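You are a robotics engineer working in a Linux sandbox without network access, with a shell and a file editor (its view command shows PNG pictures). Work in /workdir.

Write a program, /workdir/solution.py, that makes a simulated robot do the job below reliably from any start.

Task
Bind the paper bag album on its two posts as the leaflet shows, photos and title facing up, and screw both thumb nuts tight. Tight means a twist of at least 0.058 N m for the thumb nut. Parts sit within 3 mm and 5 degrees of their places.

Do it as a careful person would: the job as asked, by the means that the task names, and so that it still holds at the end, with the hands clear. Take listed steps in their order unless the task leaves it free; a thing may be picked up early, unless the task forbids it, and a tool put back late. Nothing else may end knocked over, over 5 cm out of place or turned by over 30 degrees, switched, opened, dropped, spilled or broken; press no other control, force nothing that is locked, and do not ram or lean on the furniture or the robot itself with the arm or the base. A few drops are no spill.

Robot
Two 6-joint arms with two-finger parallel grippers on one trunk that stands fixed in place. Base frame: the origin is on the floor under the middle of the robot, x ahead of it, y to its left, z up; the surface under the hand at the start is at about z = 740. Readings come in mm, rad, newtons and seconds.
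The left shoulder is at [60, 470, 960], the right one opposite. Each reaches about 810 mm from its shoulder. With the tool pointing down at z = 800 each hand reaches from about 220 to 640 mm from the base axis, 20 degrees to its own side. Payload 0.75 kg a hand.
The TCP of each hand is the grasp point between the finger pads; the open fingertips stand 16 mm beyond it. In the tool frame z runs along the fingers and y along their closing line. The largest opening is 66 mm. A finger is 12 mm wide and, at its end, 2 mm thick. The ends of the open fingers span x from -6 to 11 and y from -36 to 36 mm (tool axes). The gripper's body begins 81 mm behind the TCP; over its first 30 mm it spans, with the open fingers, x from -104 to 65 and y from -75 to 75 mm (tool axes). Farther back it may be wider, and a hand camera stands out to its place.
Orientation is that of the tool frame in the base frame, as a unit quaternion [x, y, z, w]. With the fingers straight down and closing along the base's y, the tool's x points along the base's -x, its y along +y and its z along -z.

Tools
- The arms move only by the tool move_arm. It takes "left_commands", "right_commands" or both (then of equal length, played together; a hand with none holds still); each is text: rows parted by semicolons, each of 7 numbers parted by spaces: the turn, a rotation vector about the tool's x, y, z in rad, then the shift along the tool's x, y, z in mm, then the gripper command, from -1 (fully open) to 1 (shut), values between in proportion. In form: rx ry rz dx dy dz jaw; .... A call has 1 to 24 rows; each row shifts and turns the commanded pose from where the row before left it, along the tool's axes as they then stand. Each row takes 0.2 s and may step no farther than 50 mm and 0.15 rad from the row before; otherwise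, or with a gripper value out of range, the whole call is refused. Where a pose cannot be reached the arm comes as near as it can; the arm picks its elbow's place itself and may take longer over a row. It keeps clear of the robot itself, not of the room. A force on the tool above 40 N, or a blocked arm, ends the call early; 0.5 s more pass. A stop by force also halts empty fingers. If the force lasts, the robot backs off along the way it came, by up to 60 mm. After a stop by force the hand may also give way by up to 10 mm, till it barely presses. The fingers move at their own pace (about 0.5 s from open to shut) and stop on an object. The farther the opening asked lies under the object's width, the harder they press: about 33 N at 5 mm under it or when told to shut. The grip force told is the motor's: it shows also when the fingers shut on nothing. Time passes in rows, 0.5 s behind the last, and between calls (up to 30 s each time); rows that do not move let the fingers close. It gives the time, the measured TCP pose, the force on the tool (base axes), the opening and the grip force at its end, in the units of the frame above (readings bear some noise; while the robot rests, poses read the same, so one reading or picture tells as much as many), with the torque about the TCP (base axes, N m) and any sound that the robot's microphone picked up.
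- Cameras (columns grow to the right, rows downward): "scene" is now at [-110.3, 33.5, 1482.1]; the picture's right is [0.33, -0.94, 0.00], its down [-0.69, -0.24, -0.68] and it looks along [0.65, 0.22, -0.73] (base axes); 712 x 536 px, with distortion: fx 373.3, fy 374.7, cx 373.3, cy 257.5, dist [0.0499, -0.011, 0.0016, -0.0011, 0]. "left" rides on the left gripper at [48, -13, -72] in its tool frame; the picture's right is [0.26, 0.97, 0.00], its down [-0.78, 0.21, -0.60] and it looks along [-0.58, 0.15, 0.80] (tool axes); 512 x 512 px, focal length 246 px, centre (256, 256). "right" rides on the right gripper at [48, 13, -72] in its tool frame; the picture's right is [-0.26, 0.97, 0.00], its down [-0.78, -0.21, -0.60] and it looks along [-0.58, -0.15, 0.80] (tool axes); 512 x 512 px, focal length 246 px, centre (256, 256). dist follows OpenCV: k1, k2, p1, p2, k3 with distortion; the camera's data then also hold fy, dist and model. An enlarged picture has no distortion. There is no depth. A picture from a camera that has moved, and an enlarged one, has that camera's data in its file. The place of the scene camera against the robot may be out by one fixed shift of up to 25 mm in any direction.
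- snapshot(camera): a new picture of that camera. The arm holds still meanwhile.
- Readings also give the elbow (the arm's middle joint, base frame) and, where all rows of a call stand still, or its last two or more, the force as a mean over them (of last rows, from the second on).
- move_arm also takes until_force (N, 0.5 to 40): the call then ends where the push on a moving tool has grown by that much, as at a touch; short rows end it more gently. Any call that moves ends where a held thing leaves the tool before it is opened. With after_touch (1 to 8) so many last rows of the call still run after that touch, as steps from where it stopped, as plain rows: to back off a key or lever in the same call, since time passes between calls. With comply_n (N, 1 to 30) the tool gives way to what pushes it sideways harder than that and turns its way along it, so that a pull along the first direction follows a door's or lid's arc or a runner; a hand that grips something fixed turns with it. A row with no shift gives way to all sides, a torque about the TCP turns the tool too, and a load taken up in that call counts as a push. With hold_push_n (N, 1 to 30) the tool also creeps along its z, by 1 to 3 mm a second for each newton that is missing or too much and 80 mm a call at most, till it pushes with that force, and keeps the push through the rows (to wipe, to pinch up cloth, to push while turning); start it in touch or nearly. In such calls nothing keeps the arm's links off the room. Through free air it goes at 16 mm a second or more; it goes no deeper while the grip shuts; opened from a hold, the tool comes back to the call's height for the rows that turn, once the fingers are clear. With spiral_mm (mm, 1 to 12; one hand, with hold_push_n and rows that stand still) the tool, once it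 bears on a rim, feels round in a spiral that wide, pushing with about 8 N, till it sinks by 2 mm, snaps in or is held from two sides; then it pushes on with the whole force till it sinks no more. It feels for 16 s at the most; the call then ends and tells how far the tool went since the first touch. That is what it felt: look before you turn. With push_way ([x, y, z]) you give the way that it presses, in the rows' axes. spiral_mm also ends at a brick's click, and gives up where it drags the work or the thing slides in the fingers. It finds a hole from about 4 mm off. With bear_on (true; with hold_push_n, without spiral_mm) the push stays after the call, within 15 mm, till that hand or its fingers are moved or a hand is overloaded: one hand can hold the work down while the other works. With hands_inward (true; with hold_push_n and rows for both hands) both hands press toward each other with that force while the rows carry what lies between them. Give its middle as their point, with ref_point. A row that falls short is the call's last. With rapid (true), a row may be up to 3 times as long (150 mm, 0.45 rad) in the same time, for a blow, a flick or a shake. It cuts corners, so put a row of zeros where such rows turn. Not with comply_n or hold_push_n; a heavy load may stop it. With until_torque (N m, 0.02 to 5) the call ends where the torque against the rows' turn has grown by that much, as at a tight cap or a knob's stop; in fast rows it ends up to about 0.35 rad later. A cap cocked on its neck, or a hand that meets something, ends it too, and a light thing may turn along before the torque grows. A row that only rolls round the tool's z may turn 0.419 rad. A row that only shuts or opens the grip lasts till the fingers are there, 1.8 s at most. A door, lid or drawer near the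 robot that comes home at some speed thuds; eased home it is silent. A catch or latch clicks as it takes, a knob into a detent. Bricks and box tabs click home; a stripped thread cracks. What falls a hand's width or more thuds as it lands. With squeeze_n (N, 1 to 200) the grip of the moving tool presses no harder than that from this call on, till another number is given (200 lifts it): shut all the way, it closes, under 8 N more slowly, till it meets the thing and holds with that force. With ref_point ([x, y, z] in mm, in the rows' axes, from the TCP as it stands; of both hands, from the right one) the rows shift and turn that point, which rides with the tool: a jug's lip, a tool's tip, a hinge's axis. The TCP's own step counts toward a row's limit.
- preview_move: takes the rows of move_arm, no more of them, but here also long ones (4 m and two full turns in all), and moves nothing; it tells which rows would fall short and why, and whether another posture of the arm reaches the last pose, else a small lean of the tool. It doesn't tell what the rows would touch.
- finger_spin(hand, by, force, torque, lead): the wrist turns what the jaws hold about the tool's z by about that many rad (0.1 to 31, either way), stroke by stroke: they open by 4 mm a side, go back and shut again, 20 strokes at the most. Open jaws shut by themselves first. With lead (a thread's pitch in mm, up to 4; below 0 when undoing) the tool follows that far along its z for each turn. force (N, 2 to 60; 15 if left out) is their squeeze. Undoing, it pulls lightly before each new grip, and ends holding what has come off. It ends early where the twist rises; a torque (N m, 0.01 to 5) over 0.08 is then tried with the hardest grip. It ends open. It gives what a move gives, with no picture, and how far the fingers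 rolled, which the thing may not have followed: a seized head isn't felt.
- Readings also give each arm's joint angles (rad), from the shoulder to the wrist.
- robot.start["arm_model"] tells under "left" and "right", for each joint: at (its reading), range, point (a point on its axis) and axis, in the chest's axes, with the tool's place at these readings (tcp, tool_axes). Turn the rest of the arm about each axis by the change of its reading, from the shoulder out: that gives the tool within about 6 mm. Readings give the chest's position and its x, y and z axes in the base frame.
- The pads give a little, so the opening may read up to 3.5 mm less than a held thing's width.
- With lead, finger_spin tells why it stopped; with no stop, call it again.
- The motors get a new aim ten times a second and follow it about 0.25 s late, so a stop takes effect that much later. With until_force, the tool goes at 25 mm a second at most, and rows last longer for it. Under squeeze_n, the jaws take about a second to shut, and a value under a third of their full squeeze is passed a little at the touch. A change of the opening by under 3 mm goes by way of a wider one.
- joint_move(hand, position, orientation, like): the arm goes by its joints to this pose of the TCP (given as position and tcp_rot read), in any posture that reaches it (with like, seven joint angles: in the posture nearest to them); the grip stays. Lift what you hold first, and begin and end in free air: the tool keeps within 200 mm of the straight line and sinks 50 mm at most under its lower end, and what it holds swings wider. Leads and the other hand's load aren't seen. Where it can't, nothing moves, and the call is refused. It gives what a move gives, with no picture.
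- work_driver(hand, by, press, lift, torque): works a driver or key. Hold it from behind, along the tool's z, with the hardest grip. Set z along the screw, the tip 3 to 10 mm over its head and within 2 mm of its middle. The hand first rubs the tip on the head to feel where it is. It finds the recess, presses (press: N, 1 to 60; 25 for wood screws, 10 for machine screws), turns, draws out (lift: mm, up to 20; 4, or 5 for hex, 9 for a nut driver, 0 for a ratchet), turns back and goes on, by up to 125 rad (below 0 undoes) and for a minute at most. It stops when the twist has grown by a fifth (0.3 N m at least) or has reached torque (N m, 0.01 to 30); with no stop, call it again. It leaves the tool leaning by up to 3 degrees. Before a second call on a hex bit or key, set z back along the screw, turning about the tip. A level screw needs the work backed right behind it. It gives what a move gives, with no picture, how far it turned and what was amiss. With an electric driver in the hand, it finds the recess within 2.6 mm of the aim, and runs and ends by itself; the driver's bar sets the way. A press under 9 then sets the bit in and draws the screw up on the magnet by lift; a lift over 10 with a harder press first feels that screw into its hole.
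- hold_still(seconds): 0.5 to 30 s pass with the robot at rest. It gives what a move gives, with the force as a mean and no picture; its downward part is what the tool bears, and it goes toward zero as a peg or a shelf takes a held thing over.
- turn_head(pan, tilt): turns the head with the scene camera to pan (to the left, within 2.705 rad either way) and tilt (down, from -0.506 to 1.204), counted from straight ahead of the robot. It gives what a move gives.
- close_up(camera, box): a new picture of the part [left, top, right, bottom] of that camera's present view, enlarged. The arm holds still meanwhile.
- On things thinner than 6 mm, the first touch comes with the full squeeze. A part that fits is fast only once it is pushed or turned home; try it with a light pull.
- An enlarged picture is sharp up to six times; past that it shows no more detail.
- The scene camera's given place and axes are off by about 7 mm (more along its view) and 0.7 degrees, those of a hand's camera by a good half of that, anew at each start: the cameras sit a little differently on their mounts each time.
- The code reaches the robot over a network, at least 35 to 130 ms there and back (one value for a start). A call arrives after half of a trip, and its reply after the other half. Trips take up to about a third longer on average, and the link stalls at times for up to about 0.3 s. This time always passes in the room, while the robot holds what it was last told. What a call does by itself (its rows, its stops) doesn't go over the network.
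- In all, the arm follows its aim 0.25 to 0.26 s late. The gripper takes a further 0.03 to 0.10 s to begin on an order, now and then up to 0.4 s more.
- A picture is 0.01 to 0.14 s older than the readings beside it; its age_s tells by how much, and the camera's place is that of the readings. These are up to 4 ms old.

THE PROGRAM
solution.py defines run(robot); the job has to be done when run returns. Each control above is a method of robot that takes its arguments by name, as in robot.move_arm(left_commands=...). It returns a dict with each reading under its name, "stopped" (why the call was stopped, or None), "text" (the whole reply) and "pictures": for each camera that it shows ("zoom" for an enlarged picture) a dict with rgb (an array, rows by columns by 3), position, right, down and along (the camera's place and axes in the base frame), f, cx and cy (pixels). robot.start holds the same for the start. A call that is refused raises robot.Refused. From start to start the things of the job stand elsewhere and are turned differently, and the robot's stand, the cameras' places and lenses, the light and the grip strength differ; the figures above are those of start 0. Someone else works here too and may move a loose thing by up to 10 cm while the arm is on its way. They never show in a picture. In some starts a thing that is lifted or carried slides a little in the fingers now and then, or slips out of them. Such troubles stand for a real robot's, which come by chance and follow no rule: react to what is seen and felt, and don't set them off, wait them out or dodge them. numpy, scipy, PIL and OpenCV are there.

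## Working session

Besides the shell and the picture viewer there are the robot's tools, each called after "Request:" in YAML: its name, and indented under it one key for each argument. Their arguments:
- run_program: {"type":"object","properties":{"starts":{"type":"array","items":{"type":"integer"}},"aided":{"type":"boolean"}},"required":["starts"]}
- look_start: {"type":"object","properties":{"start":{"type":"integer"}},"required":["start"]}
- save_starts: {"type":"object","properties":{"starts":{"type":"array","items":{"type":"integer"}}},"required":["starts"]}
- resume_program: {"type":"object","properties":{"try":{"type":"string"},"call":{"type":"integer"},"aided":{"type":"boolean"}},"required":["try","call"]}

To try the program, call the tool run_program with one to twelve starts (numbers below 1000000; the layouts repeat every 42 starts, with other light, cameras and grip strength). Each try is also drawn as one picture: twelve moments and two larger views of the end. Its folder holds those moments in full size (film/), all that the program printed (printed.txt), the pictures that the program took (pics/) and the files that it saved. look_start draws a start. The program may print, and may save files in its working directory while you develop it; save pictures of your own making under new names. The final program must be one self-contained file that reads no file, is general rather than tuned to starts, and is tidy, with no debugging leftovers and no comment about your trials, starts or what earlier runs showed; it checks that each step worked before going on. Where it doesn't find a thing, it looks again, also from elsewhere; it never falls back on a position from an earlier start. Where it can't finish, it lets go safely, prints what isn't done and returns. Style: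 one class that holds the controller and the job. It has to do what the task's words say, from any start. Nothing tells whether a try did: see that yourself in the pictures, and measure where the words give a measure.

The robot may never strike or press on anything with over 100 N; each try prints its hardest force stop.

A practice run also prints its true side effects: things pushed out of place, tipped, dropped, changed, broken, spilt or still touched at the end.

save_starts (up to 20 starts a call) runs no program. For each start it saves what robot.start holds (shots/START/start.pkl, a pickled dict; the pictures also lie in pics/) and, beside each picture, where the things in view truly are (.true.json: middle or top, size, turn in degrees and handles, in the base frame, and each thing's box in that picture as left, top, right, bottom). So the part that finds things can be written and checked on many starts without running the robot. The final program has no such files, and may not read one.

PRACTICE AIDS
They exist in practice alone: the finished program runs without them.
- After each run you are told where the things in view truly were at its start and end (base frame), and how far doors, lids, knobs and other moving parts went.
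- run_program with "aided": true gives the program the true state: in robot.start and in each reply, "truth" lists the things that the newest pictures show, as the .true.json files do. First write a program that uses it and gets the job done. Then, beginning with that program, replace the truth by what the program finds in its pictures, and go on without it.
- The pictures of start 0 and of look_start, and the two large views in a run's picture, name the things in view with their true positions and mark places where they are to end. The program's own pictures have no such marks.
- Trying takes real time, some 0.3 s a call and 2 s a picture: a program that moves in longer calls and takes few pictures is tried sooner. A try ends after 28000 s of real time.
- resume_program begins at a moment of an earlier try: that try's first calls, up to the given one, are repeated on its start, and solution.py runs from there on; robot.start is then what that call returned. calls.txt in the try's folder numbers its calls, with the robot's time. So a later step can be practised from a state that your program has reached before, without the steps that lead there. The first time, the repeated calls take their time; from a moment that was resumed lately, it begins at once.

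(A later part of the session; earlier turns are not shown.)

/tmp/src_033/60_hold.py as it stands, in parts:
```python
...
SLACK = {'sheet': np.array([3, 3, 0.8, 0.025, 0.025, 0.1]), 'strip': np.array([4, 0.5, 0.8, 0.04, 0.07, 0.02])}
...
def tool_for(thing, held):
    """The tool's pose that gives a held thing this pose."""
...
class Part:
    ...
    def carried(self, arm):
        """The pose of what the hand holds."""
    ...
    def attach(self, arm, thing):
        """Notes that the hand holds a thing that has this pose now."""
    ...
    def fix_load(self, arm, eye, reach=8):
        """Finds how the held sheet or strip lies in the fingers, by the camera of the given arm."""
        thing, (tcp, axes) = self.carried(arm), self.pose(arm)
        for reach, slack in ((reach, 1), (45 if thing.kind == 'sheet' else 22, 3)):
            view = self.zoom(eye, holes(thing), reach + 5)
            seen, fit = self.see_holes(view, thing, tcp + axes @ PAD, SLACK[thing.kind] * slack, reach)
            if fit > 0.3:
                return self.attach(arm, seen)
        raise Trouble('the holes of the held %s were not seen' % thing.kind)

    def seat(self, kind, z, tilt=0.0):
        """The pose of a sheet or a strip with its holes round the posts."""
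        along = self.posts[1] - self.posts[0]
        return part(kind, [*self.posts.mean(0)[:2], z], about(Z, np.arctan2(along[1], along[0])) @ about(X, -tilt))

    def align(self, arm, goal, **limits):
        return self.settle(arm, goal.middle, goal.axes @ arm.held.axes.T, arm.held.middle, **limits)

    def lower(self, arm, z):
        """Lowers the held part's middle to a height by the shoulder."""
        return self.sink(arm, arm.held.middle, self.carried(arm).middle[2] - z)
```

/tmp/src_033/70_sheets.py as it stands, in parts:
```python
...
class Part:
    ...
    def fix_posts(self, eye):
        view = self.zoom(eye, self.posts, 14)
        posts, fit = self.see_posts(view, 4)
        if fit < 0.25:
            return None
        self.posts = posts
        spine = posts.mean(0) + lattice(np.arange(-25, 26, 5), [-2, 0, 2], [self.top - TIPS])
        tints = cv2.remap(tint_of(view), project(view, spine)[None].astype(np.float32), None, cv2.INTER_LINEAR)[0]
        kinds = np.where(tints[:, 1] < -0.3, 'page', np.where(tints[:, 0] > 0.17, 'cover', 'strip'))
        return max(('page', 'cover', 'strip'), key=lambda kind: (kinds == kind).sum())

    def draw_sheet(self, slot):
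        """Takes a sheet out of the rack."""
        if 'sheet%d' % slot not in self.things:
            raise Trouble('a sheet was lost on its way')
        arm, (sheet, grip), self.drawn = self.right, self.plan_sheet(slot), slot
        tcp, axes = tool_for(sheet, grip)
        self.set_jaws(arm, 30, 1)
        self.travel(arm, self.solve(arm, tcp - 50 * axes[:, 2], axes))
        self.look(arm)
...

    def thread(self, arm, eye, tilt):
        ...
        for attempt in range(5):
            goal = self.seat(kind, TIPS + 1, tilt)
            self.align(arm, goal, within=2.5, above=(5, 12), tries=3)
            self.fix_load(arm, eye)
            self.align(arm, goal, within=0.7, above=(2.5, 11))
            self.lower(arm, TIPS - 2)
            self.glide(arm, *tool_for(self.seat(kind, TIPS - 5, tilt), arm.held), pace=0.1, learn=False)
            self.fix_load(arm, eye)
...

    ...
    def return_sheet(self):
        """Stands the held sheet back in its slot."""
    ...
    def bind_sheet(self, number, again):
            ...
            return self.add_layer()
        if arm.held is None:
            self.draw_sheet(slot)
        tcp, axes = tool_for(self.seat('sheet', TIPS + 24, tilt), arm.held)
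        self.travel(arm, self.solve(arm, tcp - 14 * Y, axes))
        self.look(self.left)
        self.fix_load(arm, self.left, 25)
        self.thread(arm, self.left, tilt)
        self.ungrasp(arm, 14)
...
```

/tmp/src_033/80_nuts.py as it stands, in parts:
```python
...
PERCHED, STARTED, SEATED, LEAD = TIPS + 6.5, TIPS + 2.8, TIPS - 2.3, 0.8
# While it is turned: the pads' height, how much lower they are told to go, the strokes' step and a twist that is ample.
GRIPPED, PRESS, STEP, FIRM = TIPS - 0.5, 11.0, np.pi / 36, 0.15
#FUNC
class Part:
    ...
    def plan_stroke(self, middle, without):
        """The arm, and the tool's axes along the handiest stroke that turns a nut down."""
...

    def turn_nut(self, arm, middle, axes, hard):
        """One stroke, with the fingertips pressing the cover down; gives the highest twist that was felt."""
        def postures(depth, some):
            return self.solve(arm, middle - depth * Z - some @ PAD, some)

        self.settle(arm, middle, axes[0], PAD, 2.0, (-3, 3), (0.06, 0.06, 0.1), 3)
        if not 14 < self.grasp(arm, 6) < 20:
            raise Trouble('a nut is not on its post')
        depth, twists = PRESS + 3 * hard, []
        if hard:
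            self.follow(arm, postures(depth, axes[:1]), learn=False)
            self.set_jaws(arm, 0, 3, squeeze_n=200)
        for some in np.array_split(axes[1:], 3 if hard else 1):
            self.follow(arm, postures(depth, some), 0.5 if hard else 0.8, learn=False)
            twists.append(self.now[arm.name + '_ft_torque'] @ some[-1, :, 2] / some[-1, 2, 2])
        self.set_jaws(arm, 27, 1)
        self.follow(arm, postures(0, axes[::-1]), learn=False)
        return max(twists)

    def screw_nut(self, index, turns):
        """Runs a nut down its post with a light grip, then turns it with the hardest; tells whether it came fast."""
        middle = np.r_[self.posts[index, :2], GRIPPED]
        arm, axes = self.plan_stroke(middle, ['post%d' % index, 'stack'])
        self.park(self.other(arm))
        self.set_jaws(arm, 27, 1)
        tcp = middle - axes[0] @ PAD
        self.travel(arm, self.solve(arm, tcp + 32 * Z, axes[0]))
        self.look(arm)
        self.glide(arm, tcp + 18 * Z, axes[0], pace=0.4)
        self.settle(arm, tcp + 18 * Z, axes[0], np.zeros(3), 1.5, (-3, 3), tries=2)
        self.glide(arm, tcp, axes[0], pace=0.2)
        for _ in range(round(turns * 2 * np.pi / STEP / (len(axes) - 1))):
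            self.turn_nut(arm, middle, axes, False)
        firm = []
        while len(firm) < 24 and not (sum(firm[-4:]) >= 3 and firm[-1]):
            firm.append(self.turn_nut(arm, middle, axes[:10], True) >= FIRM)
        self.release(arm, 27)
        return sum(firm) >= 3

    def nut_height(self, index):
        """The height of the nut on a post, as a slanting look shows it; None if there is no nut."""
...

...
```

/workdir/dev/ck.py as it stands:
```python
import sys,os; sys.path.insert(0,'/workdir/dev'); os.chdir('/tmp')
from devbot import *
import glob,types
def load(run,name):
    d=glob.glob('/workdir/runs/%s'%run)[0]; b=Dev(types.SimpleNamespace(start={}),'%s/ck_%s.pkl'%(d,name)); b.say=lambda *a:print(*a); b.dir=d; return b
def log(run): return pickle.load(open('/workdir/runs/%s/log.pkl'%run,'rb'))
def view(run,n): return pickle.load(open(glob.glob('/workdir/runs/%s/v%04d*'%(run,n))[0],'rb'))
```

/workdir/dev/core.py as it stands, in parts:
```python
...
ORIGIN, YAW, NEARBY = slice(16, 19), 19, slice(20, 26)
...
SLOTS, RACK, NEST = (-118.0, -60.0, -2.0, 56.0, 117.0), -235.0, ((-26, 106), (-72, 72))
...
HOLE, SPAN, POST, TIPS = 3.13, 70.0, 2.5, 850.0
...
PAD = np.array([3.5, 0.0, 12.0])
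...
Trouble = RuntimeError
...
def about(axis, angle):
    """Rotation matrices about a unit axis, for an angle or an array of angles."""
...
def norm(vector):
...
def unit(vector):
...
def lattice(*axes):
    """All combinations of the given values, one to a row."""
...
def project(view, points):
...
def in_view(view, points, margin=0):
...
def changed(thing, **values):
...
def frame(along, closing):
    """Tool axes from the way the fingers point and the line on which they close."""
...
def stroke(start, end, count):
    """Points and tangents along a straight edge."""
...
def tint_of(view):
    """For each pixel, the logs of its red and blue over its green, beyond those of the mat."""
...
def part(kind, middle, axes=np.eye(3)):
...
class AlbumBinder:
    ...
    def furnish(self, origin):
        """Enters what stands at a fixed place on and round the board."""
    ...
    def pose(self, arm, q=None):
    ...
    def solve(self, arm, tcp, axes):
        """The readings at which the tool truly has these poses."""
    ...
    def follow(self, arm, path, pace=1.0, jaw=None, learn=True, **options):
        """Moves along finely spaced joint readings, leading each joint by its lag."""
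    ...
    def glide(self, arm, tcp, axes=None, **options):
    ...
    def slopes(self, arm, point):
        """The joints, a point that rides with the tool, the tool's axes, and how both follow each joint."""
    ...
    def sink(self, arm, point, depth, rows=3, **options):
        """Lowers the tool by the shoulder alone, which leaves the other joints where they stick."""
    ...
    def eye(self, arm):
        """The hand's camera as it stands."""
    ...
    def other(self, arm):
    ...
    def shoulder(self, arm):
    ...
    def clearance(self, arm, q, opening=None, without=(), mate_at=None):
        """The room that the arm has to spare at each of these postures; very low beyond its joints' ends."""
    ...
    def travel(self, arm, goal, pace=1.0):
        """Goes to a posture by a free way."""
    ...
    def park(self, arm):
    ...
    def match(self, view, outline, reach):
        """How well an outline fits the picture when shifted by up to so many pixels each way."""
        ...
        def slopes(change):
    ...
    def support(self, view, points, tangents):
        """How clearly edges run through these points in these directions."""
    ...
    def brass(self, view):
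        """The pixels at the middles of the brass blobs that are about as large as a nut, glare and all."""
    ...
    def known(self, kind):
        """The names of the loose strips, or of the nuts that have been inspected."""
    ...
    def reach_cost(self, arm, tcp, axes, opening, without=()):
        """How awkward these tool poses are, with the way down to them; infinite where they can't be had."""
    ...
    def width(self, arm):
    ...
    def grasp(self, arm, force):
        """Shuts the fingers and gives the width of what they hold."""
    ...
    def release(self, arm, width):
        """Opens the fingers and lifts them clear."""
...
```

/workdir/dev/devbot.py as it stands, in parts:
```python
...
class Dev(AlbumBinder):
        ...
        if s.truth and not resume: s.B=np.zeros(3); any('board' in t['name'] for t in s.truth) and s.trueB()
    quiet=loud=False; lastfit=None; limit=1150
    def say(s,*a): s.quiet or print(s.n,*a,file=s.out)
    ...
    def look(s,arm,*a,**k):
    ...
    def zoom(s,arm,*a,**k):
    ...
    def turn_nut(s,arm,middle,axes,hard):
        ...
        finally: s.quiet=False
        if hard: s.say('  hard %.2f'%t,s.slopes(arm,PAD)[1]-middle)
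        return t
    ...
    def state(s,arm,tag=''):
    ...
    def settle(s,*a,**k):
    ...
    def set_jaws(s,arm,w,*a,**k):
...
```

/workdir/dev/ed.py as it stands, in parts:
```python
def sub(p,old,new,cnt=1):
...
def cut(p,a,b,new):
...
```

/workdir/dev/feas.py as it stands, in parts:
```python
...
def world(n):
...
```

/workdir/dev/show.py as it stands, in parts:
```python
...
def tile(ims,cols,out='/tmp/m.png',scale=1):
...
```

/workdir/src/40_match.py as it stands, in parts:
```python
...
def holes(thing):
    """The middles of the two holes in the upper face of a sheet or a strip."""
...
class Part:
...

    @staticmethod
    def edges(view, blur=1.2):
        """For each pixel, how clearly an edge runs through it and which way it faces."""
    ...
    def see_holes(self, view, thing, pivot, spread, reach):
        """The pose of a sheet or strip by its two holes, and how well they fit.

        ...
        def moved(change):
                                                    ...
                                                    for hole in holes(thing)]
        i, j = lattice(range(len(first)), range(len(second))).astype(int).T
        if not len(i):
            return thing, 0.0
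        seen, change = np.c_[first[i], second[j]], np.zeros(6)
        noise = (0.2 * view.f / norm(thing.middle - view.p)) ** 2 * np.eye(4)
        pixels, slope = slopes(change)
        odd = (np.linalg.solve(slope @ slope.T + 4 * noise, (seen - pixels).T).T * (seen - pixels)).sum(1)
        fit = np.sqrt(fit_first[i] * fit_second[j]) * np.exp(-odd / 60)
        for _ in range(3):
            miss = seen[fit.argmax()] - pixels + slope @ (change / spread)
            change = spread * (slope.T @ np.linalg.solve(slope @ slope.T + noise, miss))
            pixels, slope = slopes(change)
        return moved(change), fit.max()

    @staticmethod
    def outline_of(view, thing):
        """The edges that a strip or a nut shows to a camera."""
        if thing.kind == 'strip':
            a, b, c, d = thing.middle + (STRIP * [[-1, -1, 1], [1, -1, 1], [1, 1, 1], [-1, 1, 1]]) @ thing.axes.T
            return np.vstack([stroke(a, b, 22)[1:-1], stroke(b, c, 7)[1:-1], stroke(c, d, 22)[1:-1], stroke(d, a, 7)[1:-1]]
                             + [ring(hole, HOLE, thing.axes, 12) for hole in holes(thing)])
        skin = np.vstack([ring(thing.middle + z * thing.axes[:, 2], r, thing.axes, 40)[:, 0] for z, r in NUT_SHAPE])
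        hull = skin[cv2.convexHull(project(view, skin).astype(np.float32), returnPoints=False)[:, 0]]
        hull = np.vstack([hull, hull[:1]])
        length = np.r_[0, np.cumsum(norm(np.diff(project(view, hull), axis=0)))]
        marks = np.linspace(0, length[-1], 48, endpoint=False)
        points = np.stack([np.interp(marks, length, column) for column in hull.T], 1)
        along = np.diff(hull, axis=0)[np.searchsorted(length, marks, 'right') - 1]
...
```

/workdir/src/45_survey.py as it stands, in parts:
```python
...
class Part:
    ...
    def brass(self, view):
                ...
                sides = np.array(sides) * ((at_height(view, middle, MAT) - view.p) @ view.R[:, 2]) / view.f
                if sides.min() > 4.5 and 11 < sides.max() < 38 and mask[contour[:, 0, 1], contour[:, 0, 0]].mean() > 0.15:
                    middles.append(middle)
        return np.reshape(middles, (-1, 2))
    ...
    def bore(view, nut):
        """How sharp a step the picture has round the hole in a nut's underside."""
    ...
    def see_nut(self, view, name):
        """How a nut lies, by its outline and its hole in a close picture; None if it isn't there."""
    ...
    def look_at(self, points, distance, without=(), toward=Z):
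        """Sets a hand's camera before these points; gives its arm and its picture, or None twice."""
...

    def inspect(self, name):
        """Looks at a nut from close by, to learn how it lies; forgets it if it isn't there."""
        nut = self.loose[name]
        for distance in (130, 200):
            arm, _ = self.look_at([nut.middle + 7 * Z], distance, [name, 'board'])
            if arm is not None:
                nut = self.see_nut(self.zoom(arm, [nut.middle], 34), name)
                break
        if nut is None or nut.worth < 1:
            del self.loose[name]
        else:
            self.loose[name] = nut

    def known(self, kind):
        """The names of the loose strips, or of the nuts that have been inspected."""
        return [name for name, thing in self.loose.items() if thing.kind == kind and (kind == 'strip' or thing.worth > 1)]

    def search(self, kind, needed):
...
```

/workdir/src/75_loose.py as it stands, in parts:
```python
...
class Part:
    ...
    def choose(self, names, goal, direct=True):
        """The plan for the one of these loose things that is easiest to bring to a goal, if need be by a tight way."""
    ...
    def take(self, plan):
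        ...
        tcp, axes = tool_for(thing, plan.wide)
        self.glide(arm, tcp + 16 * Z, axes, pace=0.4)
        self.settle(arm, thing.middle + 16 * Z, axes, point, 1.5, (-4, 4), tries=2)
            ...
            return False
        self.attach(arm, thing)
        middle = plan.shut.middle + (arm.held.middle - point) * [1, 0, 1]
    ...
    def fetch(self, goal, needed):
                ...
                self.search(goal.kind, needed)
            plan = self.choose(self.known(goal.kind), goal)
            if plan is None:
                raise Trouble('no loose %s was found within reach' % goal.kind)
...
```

```bash
cd /workdir; cat > /tmp/t8.py <<'E'
import sys; sys.path.insert(0,'/workdir/dev')
from ck import *
from show import *
b=load('033_start82','prepare'); ims=[]
for n in (671,702,707,730,744,790,813,775):
    v=view('033_start82',n); v.edges=None; px=b.brass(v); print(n,px,v.mat_tint,v.rgb[256,256],v.rgb[256,290])
    t=tint_of(v); mask = (t[..., 1] + 1.3 * t[..., 0] < -0.25) & (t[..., 1] < -0.5) & (t[..., 0] > 0.05)
    ims+=[v.rgb,np.dstack([mask*255,(v.rgb[...,1]>235)*255,0*mask]).astype(np.uint8)]
tile(ims,8,scale=.39)
E
python3 /tmp/t8.py
```

```text
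671 [] [-0.03 -0.09] [255 255 255] [255 255 255]
702 [] [-0.03 -0.09] [254 254 253] [255 254 238]
707 [] [-0.03 -0.09] [252 255 209] [255 241 134]
730 [] [-0.03 -0.09] [254 254 255] [255 254 255]
744 [] [-0.03 -0.09] [255 255 250] [255 255 255]
790 [] [-0.03 -0.09] [255 255 241] [254 254 254]
813 [] [-0.03 -0.09] [254 223  92] [255 255 255]
775 [[500.4  487.34]
 [101.48 118.91]
 [500.4  487.34]
 [101.93 119.62]] [-0.03 -0.09] [235 184  50] [241 220 179]
```

View /tmp/m.png

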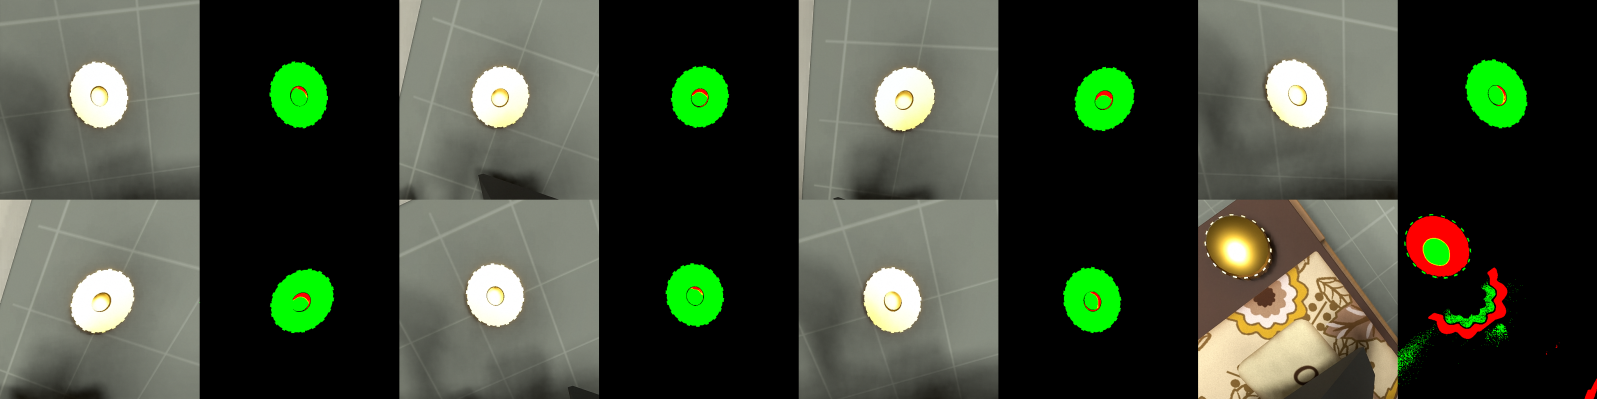

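```bash
cd /workdir; cat > /tmp/e3.py <<'E'
import sys; sys.path.insert(0,'/workdir/dev')
from ed import *
sub('src/45_survey.py',"""                if sides.min() > 4.5 and 11 < sides.max() < 38 and mask[contour[:, 0, 1], contour[:, 0, 0]].mean() > 0.15:
""","""                u, v, width, height = cv2.boundingRect(contour)
                if sides.min() > 4.5 and 11 < sides.max() < 38 and mask[v:v + height, u:u + width].any():
""")
cut('src/45_survey.py','    def inspect','    def known','''    def inspect(self, name):
        """Looks at a nut from close by, and at one of its ends, to learn how it lies; forgets it if it isn't there."""
        toward = unit(Z - 0.3 * X)
        for attempt in range(3):
            arm, _ = self.look_at([self.loose[name].middle + 7 * Z], 130 + 30 * attempt, [name, 'board'], toward)
            if arm is not None:
                nut = self.see_nut(self.zoom(arm, [self.loose[name].middle], 34), name)
                if nut is None:
                    break
                self.loose[name], end = nut, nut.axes[:, 2] * [1, 1, 0]
                if abs(nut.facing) > 0.55:
                    break
                toward = unit(Z + 1.3 * end * (-1) ** (attempt + ((self.shoulder(arm) - nut.middle) @ end < 0)))
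        if self.loose[name].worth < 1:
            del self.loose[name]

''')
cut('src/80_nuts.py','    def turn_nut','    def nut_height','''    def turn_nut(self, arm, middle, axes, hard):
        """One stroke and the way back, with the fingertips on the cover.

        It tells whether the nut stood still, which shows as its ribs pry the fingers open.
        """
        def postures(depth, some):
            return self.solve(arm, middle - np.outer(depth, Z) - some @ PAD, some)

        widths, depth = [self.grasp(arm, 6)], PRESS + 3 * hard
        if not 14 < widths[0] < 20:
            raise Trouble('a nut is not on its post')
        if hard:
            self.follow(arm, postures(depth, axes[:1]), learn=False)
            widths = [self.set_jaws(arm, 0, 3, squeeze_n=200)]
        for some in np.array_split(axes[1:], 3 if hard else 1):
            self.follow(arm, postures(depth, some), 0.5 if hard else 0.9, learn=False)
            widths.append(self.width(arm))
        self.set_jaws(arm, 27, 1)
        back = axes[np.r_[len(axes) - 1:-1:-1, 0, 0]]
        self.follow(arm, postures(np.r_[np.zeros(len(axes)), TOUCH / 2, TOUCH], back), 1.15, learn=False)
        return np.ptp(widths) > 0.55

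    def screw_nut(self, index, turns):
        """Runs a nut down its post with a light grip, then turns it with the hardest; tells whether it came fast."""
        middle = np.r_[self.posts[index, :2], GRIPPED]
        arm, axes = self.plan_stroke(middle, ['post%d' % index, 'stack'])
        self.park(self.other(arm))
        self.set_jaws(arm, 27, 1)
        tcp = middle - axes[0] @ PAD
        self.travel(arm, self.solve(arm, tcp + 32 * Z, axes[0]))
        self.look(arm)
        self.glide(arm, tcp + 18 * Z, axes[0], pace=0.4)
        self.settle(arm, tcp + 18 * Z, axes[0], np.zeros(3), 1.5, (-3, 3), tries=3)
        self.glide(arm, tcp - TOUCH * Z, axes[0], pace=0.2, learn=False)
        light, still, lead = round(turns * 2 * np.pi / STEP / (len(axes) - 1)), 0, np.zeros(3)
        for count in range(light + 24):
            lead = np.clip(lead + 0.4 * (middle - self.slopes(arm, PAD)[1]) * [1, 1, 0], -3, 3)
            if count < light:
                self.turn_nut(arm, middle + lead, axes, False)
            else:
                still = still + 1 if self.turn_nut(arm, middle + lead, axes[:10], True) else 0
            if still == 3:
                break
        self.release(arm, 27)
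        return still == 3

''')
sub('src/80_nuts.py',"""# While it is turned: the pads' height, how much lower they are told to go, the strokes' step and a twist that is ample.
GRIPPED, PRESS, STEP, FIRM = TIPS - 0.5, 11.0, np.pi / 36, 0.15""","""# While it is turned: the pads' height, how much lower they are told to go to touch the cover and to press it,
# and the step of a stroke.
GRIPPED, TOUCH, PRESS, STEP = TIPS - 0.5, 4.0, 11.0, np.pi / 36""")
sub('dev/devbot.py',"if hard: s.say('  hard %.2f'%t,s.slopes(arm,PAD)[1]-middle)","s.say('  hard' if hard else '  light',t,s.slopes(arm,PAD)[1]-middle)")
sub('dev/devbot.py',"limit=1150","limit=1500")
E
python3 /tmp/e3.py; python3 dev/build.py; cat > /tmp/t8.py <<'E'
import sys; sys.path.insert(0,'/workdir/dev')
from ck import *
b=load('033_start82','prepare'); b.loose={'x':part('nut',[-129,-28,765])}
for n in (671,702,707,730,744,790,813):
    v=view('033_start82',n); v.edges=None; x=b.see_nut(v,'x'); print(b.bore(v,changed(x,axes=about(X,np.pi))))
b=load('033_start58','prepare')
for n,p in ((39,[70,119,765]),(44,[130,13,765]),(67,[128,9,765]),(164,[-133,-11,765])):
    b.loose={'x':part('nut',p)}; v=view('033_start58',n); v.edges=None; x=b.see_nut(v,'x'); print(b.bore(v,changed(x,axes=about(X,np.pi))))
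E
python3 /tmp/t8.py; cat /tmp/f1.txt | tail -4
```

```text
  see_nut (array([-129.44,  -29.01,  765.5 ]), array([ 0.,  0., -1.]), np.float32(1.62))
0.5047313487475844
  see_nut (array([-129.55,  -28.79,  765.5 ]), array([ 0.,  0., -1.]), np.float32(1.62))
0.5223699993415475
  see_nut (array([-129.4 ,  -28.72,  765.5 ]), array([ 0.,  0., -1.]), np.float32(1.62))
0.6448832511765873
  see_nut (array([-129.61,  -28.92,  765.5 ]), array([ 0.,  0., -1.]), np.float32(1.57))
0.5124654203191836
  see_nut (array([-129.55,  -28.89,  765.5 ]), array([ 0.,  0., -1.]), np.float32(1.6))
0.5971189416521661
  see_nut (array([-129.99,  -29.6 ,  765.5 ]), array([ 0.,  0., -1.]), np.float32(1.63))
0.4722589235192749
  see_nut (array([-130.11,  -29.58,  765.5 ]), array([ 0.,  0., -1.]), np.float32(1.61))
0.597434491363687
  see_nut (array([ 71.02, 119.13, 764.5 ]), array([0., 0., 1.]), np.float32(1.41))
0.014701191353211933
  see_nut (array([131.83,  13.8 , 764.5 ]), array([0., 0., 1.]), np.float32(1.39))
0.026335600122569126
  see_nut (array([128.64,   8.99, 764.5 ]), array([0., 0., 1.]), np.float32(1.32))
0.05210174613887664
  see_nut (array([-132.56,  -10.3 ,  764.5 ]), array([0., 0., 1.]), np.float32(1.39))
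0.011981922385624505
14 [465 -70] sR2/30 sL4/39 sL5/39 sR13/-8* sR2/30 nR1/30 nL5/25 26s
15 [465  80] sL1/16 sL1/16 sL1/16 sL1/16 nL1/30 nR8/-15* nL1/30 49s
16 [465  80] EARLY nL20/-24k0.4*!-0.6[129  15 764]0 sL1/16 sL1/16 sL1/16 sL1/16 nL1/30 nL1/30 47s
17 [415 -70] EARLY nR13/-21k0.2* sR1/16 sL2/30 sL2/30 sL3/24 nR1/30 nL1/30 35s
```

```bash
cd /workdir; cat > /tmp/t9.py <<'E'
import sys; sys.path.insert(0,'/workdir/dev')
from ck import *
import re
def edge(b,v,h,kind):
    a=unit(h[1]-h[0]); s=unit(np.cross(Z,a)); m=h.mean(0)
    def best(offs):
        P=np.array([stroke(m+o*s-48*a,m+o*s+48*a,25)[:,0] for o in offs]); 
        sup=b.support(v,P,a); ok=in_view(v,P,3); return ((sup*ok).sum(1)/np.maximum(ok.sum(1),8)).max()
    return best(np.arange(7,13.6,.4)) if kind=='sheet' else min(best(np.arange(6.8,9.3,.3)),best(-np.arange(6.8,9.3,.3)))
res={}
for s in (62,47,45,82,64,58,59,51,75,66,69):
    run='033_start%d'%s; b=load(run,'prepare'); out=[]; kind=None
    for l in open('/workdir/runs/%s/out.txt'%run):
        if 'STEP bind_s' in l: kind='sheet' if 'sheet' in l else 'strip'
        m=re.match(r'(\d+)\s+posts fit \S+ \[(.*)\]',l)
        if m: b.posts[:,:2]=np.array(m[2].split(),float).reshape(2,2)
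        m=re.match(r'(\d+)\s+holes fit (\S+).*rel \[(.*)\]',l)
        if m:
            n=int(m[1]); v=view(run,n); v.edges=None; h=np.array(m[3].split(),float).reshape(2,3)+b.posts
            e=edge(b,v,h,kind); out.append((n,kind[1],float(m[2]),round(float(e),2)))
    print(s,'median %.2f'%np.median([o[3] for o in out]),[o for o in out if o[3]<.5 or o[2]<.45])
E
python3 /tmp/t9.py; tail -3 /tmp/f1.txt
```

```text
62 median 0.16 [(123, 'h', 0.17, 0.16), (124, 'h', 0.27, 0.07), (137, 'h', 0.13, 0.24), (138, 'h', 0.25, 0.13), (150, 'h', 0.15, 0.3), (151, 'h', 0.3, 0.11), (157, 'h', 0.3, 0.21), (177, 'h', 0.0, 0.0), (178, 'h', 0.0, 0.0), (189, 'h', 0.31, 0.23), (193, 'h', 0.27, 0.32), (194, 'h', 0.29, 0.11), (206, 'h', 0.28, 0.15), (207, 'h', 0.36, 0.14), (211, 'h', 0.32, 0.33), (220, 'h', 0.34, 0.08), (222, 'h', 0.35, 0.14), (229, 'h', 0.34, 0.11), (234, 'h', 0.27, 0.54), (235, 'h', 0.37, 0.64), (244, 'h', 0.26, 0.37), (245, 'h', 0.37, 0.16), (250, 'h', 0.19, 0.22), (251, 'h', 0.34, 0.16), (260, 'h', 0.19, 0.07), (261, 'h', 0.42, 0.26), (266, 'h', 0.27, 0.11), (267, 'h', 0.43, 0.14), (276, 'h', 0.25, 0.07), (277, 'h', 0.33, 0.12)]
47 median 0.69 [(182, 't', 0.22, 0.14), (183, 't', 0.38, 0.1), (189, 't', 0.47, 0.1)]
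45 median 0.11 [(62, 'h', 0.21, 0.17), (63, 'h', 0.39, 0.14), (70, 'h', 0.0, 0.13), (71, 'h', 0.19, 0.09), (105, 'h', 0.0, 0.03), (106, 'h', 0.18, 0.09)]
82 median 0.75 [(269, 'h', 0.33, 0.59)]
64 median 0.61 [(117, 'h', 0.5, 0.46), (159, 't', 0.46, 0.42), (164, 't', 0.61, 0.39), (304, 't', 0.5, 0.47), (312, 't', 0.49, 0.47)]
58 median 0.51 [(210, 't', 0.49, 0.46), (234, 'h', 0.46, 0.41), (252, 't', 0.44, 0.48), (277, 'h', 0.56, 0.47), (299, 't', 0.45, 0.45), (348, 't', 0.52, 0.43), (372, 'h', 0.46, 0.45), (376, 'h', 0.5, 0.41), (378, 'h', 0.5, 0.48), (382, 'h', 0.49, 0.45)]
59 median 0.70 [(116, 't', 0.52, 0.43)]
51 median 0.61 [(117, 'h', 0.64, 0.49), (126, 'h', 0.51, 0.47), (128, 'h', 0.62, 0.45), (155, 't', 0.52, 0.49), (279, 'h', 0.31, 0.48), (285, 'h', 0.37, 0.47)]
75 median 0.73 [(268, 'h', 0.55, 0.48)]
66 median 0.53 [(89, 't', 0.41, 0.47), (136, 't', 0.49, 0.48), (163, 'h', 0.48, 0.46), (181, 't', 0.45, 0.44), (205, 'h', 0.32, 0.41), (233, 't', 0.56, 0.47), (260, 'h', 0.38, 0.56), (264, 'h', 0.43, 0.53)]
69 median 0.58 [(91, 't', 0.46, 0.46), (177, 'h', 0.41, 0.55), (199, 't', 0.49, 0.49), (229, 'h', 0.42, 0.74)]
16 [465  80] EARLY nL20/-24k0.4*!-0.6[129  15 764]0 sL1/16 sL1/16 sL1/16 sL1/16 nL1/30 nL1/30 47s
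17 [415 -70] EARLY nR13/-21k0.2* sR1/16 sL2/30 sL2/30 sL3/24 nR1/30 nL1/30 35s
18 [465 -20] sL2/24 sL2/24 sL3/30 sL7/24k0.3 nL1/30 nL1/30 23s
```

```bash
cd /workdir; cat > /tmp/e4.py <<'E'
import sys; sys.path.insert(0,'/workdir/dev')
from ed import *
cut('src/40_match.py','''        i, j = lattice(range(len(first))''','''    @staticmethod
    def outline_of''','''        i, j = lattice(range(len(first)), range(len(second))).astype(int).T
        seen, noise = np.c_[first[i], second[j]], (0.2 * view.f / norm(thing.middle - view.p)) ** 2 * np.eye(4)
        pixels, slope = slopes(np.zeros(6))
        odd = (np.linalg.solve(slope @ slope.T + 4 * noise, (seen - pixels).T).T * (seen - pixels)).sum(1)
        fit, found = np.sqrt(fit_first[i] * fit_second[j]) * np.exp(-odd / 60), [(thing, 0.0)]
        for pair in np.argsort(-fit)[:8]:
            change = np.zeros(6)
            for _ in range(3):
                pixels, slope = slopes(change)
                miss = seen[pair] - pixels + slope @ (change / spread)
                change = spread * (slope.T @ np.linalg.solve(slope @ slope.T + noise, miss))
            found.append((moved(change), np.sqrt(fit[pair] * self.spine_fit(view, moved(change)))))
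        return max(found, key=lambda each: each[1])

    def spine_fit(self, view, thing):
        """How clearly the straight edges that run beside the holes of a sheet or a strip are seen."""
        def best(gaps):
            points = thing.middle + lattice(gaps, np.arange(-48, 49, 4), [2])[:, [1, 0, 2]] @ thing.axes.T
            points = points.reshape(len(gaps), -1, 3)
            seen = in_view(view, points, 3)
            return ((self.support(view, points, thing.axes[:, 0]) * seen).sum(1) / np.maximum(seen.sum(1), 8)).max()

        if thing.kind == 'sheet':
            return best(np.arange(7, 13.6, 0.4))
        return min(best(side * np.arange(6.8, 9.3, 0.3)) for side in (-1, 1))

''')
cut('src/60_hold.py','        thing, (tcp, axes) = self.carried(arm)','    def seat','''        thing, (tcp, axes) = self.carried(arm), self.pose(arm)
        pivot, tries = tcp + axes @ PAD, [(reach, 1, 0), (22, 3, 0)]
        if thing.kind == 'sheet':
            tries[1:] = [(45, 3, swing) for swing in (0, 0.4, -0.4, 0.8, -0.8)]
        for reach, slack, swing in tries:
            swung = about(thing.axes[:, 2], swing)
            guess = part(thing.kind, pivot + swung @ (thing.middle - pivot), swung @ thing.axes)
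            seen, fit = self.see_holes(self.zoom(eye, holes(guess), reach + 5), guess, pivot, SLACK[thing.kind] * slack, reach)
            if fit > 0.34:
                return self.attach(arm, seen)
        raise Trouble('the holes of the held %s were not seen' % thing.kind)

    def can_give(self, arm, goal):
        """Whether the hand, as it holds its load, has room to bring it to a pose on the posts."""
        posture = self.solve(arm, *tool_for(goal, arm.held))
        return self.clearance(arm, posture, without=('post0', 'post1', 'stack'))[0] > -8

''')
sub('src/70_sheets.py',"""            self.align(arm, goal, within=2.5, above=(5, 12), tries=3)
            self.fix_load(arm, eye)
""","""            self.align(arm, goal, within=2.5, above=(5, 12), tries=3)
            self.fix_load(arm, eye)
            if not self.can_give(arm, goal):
                raise Trouble('the %s has slid too far in the fingers' % kind)
""")
sub('src/70_sheets.py',"""        if arm.held is None:
            self.draw_sheet(slot)
""","""        if arm.held is not None and not self.can_give(arm, self.seat('sheet', TIPS + 1, tilt)):
            self.return_sheet()
        if arm.held is None:
            self.draw_sheet(slot)
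""")
sub('src/70_sheets.py',"""        self.fix_load(arm, self.left, 25)
        self.thread""","""        self.fix_load(arm, self.left, 25)
        self.thread""")
sub('src/70_sheets.py',"""            goal = self.seat(kind, TIPS + 1, tilt)
            self.align(arm, goal, within=2.5, above=(5, 12), tries=3)
            self.fix_load(arm, eye)
            if not self.can_give(arm, goal):
                raise Trouble('the %s has slid too far in the fingers' % kind)
""","""            goal = self.seat(kind, TIPS + 1, tilt)
            if not self.can_give(arm, goal):
                raise Trouble('the %s has slid too far in the fingers' % kind)
            self.align(arm, goal, within=2.5, above=(5, 12), tries=3)
            self.fix_load(arm, eye)
""")
cut('src/70_sheets.py','        spine = posts.mean(0)','    def draw_sheet','''        beside = posts[:, None] + lattice([-14, -10, -7, 7, 10, 14], [-3, 0, 3], [self.top + 2 - TIPS])
        tints = cv2.remap(tint_of(view), project(view, beside).astype(np.float32), None, cv2.INTER_LINEAR)
        kinds = np.where(tints[..., 1] < -0.3, 'page', np.where(tints[..., 0] > 0.17, 'cover', 'strip'))
        near, far = [max(('page', 'cover', 'strip'), key=lambda kind: (each == kind).sum()) for each in kinds]
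        return near if near == far else 'askew'

''')
cut('src/75_loose.py','        self.glide(arm, tcp + 16 * Z, axes, pace=0.4)','        self.attach(arm, thing)','''
        def height():
            return self.slopes(arm, point)[1][2] - thing.middle[2]

        self.glide(arm, tcp + 16 * Z, axes, pace=0.4)
        if height() < 28:
            self.settle(arm, thing.middle + 16 * Z, axes, point, 1.5, (-4, 4), tries=2)
            self.glide(arm, tcp + 2 * Z, axes, pace=0.2)
        if height() < 12:
            self.settle(arm, thing.middle, axes, point, 1.5, (0, 6), (0.04, 0.04, 0.03), tries=2)
            self.sink(arm, point, height() + (thing.kind == 'strip'))
        if height() > 8 or not 12 < self.grasp(arm, 14) < 23:
            self.release(arm, plan.opening)
            return False
''')
sub('src/75_loose.py',"""            plan = self.choose(self.known(goal.kind), goal)
""","""            names = self.known(goal.kind)
            plan = self.choose([name for name in names if self.loose[name].middle[2] > 800] or names, goal)
""")
E
python3 /tmp/e4.py; python3 dev/build.py; cat > /tmp/t10.py <<'E'
import sys; sys.path.insert(0,'/workdir/dev')
from ck import *
import re
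for s in (47,82,64,58,59,51,75,66,69):
    run='033_start%d'%s; b=load(run,'prepare'); out=[]; b.say=lambda *a:0
    for l in open('/workdir/runs/%s/out.txt'%run):
        if 'CHECK bind_s' in l: b.top+=4
        m=re.match(r'(\d+)\s+uppermost (\S+)',l)
        if m:
            n=int(m[1]); v=view(run,n); v.edges=None; b.zoom=lambda *a:v
            u=b.fix_posts(None); out.append(str(u)[:2]+('' if u==m[2] else '(%d was %s)'%(n,m[2])))
    print(s,*out)
E
python3 /tmp/t10.py; cat > /tmp/t11.py <<'E'
import sys; sys.path.insert(0,'/workdir/dev')
from feas import *
b=world(0)
for B in ((465,180),(415,130),(465,130),(515,80),(415,80),(515,-70),(415,-70),(465,-70)):
    for a in b.arms: a.state[ORIGIN]=[*B,0]
    b.furnish(np.array([*B,0.])); out=[]
    for slot in (3,0,2,1,4):
        arm,cover=b.right,slot==4
        sheet = part('sheet', [SLOTS[slot], RACK, 770 if cover else 767], np.stack([Y, -Z, -X], 1))
        slant, side = lattice(np.radians(np.arange(35, 81, 5)), [1, -1]).T
        axes = frame(np.outer(np.sin(slant), Y) - np.outer(np.cos(slant), Z), np.outer(side, X))
        tcp = sheet.middle + [0, -45 if cover else -42, 103 if cover else 100] + 0 * axes[..., 2]
        grips = [part('sheet', (sheet.middle - p) @ R, R.T @ sheet.axes) for p, R in zip(tcp, axes)]
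        seat = b.seat('sheet', TIPS - 4, 0.12)
        over, turned = map(np.array, zip(*[tool_for(seat, grip) for grip in grips]))
        c=np.array([b.reach_cost(arm, tcp, axes, 28, ['sheet%d' % slot]), b.reach_cost(arm, over, turned, 12, ['stack']), b.reach_cost(arm, over - 45 * turned[..., 2], turned, 12)])
        ok=np.isfinite(c.sum(0)); out.append(' '.join('%d'%round(np.degrees(s)*d) for s,d in zip(slant[ok],side[ok])))
        if slot==3 and B==(465,180):
            for i in range(0,20): print(round(np.degrees(slant[i])*side[i]),c[:,i],b.solve(arm,over[i],turned[i]),b.solve(arm,tcp[i],axes[i]))
        del b.things['sheet%d'%slot]
    print(B,' | '.join(out))
E
python3 /tmp/t11.py;  tail -2 /tmp/f1.txt
```

```text
47 co pa st pa st pa as(195 was strip) pa st co
82 co pa st pa st pa st pa st co
64 co pa st pa pa st pa pa st pa st co
58 co pa st pa st pa st pa st co
59 co pa st pa st st pa st pa st co
51 co pa st pa st pa st pa st co
75 co pa st pa st pa st pa st co
66 co pa st pa st pa st pa st co
69 co pa st pa st pa st pa pa pa No(523 was None) pa pa
35 [ 0. inf inf] [ 0.99  1.04  1.19 -3.08  0.56  1.45] [0.51 0.75 1.18 0.65 0.98 1.77]
-35 [ 0. inf inf] [ 0.99  1.04  1.19 -3.08  0.56 -1.69] [ 0.51  0.75  1.18  0.65  0.98 -1.37]
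40 [ 0. inf inf] [ 1.02  1.04  1.17 -2.86  0.58  1.27] [0.49 0.74 1.24 0.78 0.95 1.66]
-40 [ 0. inf inf] [ 1.02  1.04  1.17 -2.86  0.58 -1.87] [ 0.49  0.74  1.24  0.78  0.95 -1.48]
45 [ 0. inf inf] [ 1.06  1.06  1.15 -2.65  0.61  1.1 ] [0.47 0.74 1.28 0.91 0.93 1.54]
-45 [ 0. inf inf] [ 1.06  1.06  1.15 -2.65  0.61 -2.04] [ 0.47  0.74  1.28  0.91  0.93 -1.6 ]
50 [ 0. inf inf] [ 1.09  1.08  1.11 -2.46  0.66  0.94] [0.45 0.75 1.32 1.04 0.93 1.41]
-50 [ 0. inf inf] [ 1.09  1.08  1.11 -2.46  0.66 -2.2 ] [ 0.45  0.75  1.32  1.04  0.93 -1.73]
55 [0.   3.81 0.57] [ 1.12  1.11  1.05 -2.3   0.71  0.8 ] [0.43 0.76 1.35 1.17 0.94 1.29]
-55 [ 0. inf inf] [ 1.12  1.11  1.05 -2.3   0.71 -2.34] [ 0.43  0.76  1.35  1.17  0.94 -1.85]
60 [0.   5.44 1.26] [ 1.14  1.15  0.97 -2.15  0.77  0.67] [0.41 0.77 1.38 1.3  0.97 1.18]
-60 [ 0. inf inf] [ 1.14  1.15  0.97 -2.15  0.77 -2.47] [ 0.41  0.77  1.38  1.3   0.97 -1.96]
65 [0.  inf 2.5] [ 1.17  1.2   0.87 -2.01  0.83  0.54] [0.39 0.79 1.4  1.41 1.01 1.08]
-65 [ 0. inf inf] [ 1.17  1.2   0.87 -2.01  0.83 -2.6 ] [ 0.39  0.79  1.4   1.41  1.01 -2.06]
70 [0.    inf 4.62] [ 1.19  1.27  0.73 -1.89  0.9   0.41] [0.38 0.82 1.41 1.51 1.06 0.99]
-70 [ 0. inf inf] [ 1.19  1.27  0.73 -1.89  0.9  -2.73] [ 0.38  0.82  1.41  1.51  1.06 -2.15]
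75 [ 0. inf inf] [ 1.21  1.37  0.52 -1.76  0.97  0.26] [0.37 0.85 1.41 1.6  1.12 0.91]
-75 [ 0. inf inf] [ 1.21  1.37  0.52 -1.76  0.97 -2.88] [ 0.37  0.85  1.41  1.6   1.12 -2.23]
80 [ 0. inf inf] [ 1.22  1.53  0.19 -1.64  1.05  0.05] [0.37 0.89 1.41 1.69 1.19 0.85]
-80 [ 0. inf inf] [ 1.22  1.53  0.19 -1.64  1.05 -3.09] [ 0.37  0.89  1.41  1.69  1.19 -2.29]
(465, 180) 55 60 | 55 60 | 55 60 | 55 60 | 45 -45 50 -50 55 -55 60 -60
(415, 130) 55 60 | 55 60 | 55 60 | 55 60 | 40 -40 45 -45 50 -50 55 -55
(465, 130) 55 60 65 70 75 | 55 60 65 70 75 | 55 60 65 70 75 | 55 60 65 70 75 | 45 -45 50 -50 55 -55 60 -60 65 -65 70 -70 75 -75
(515, 80) 55 60 65 70 75 80 | 55 60 65 70 75 80 | 55 60 65 70 75 80 -80 | 55 60 65 70 75 80 -80 | 50 -50 55 -55 60 -60 65 -65 70 -70 75 -75
(415, 80) 55 60 | 55 60 | 55 60 | 55 60 | 45 -45 50 -50 55 -55
(515, -70) 65 70 75 80 | 65 70 75 80 | 65 70 75 80 -80 | 65 70 75 80 -80 | 35 -35 40 -40 65 -65 70 -70 75 -75
(415, -70) 55 60 | 55 60 | 55 60 | 55 60 | 35 -35 55 -55
(465, -70) 60 65 70 75 80 | 60 65 70 75 80 | 60 65 70 75 80 -80 | 60 65 70 75 80 -80 | 35 -35 40 -40 60 -60 65 -65 70 -70 75 -75 80 -80
19 [465 -20] sL2/24 sL2/24 sL2/24 sL12/39k0.6 nL1/30 nL1/30 22s
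20 [465 -20] sL2/24 sL2/24 sR6/39 sR24/-32k0.9*!-0.6[155 -41 760]93 sL2/24 nL1/30 nL1/30 23s
```

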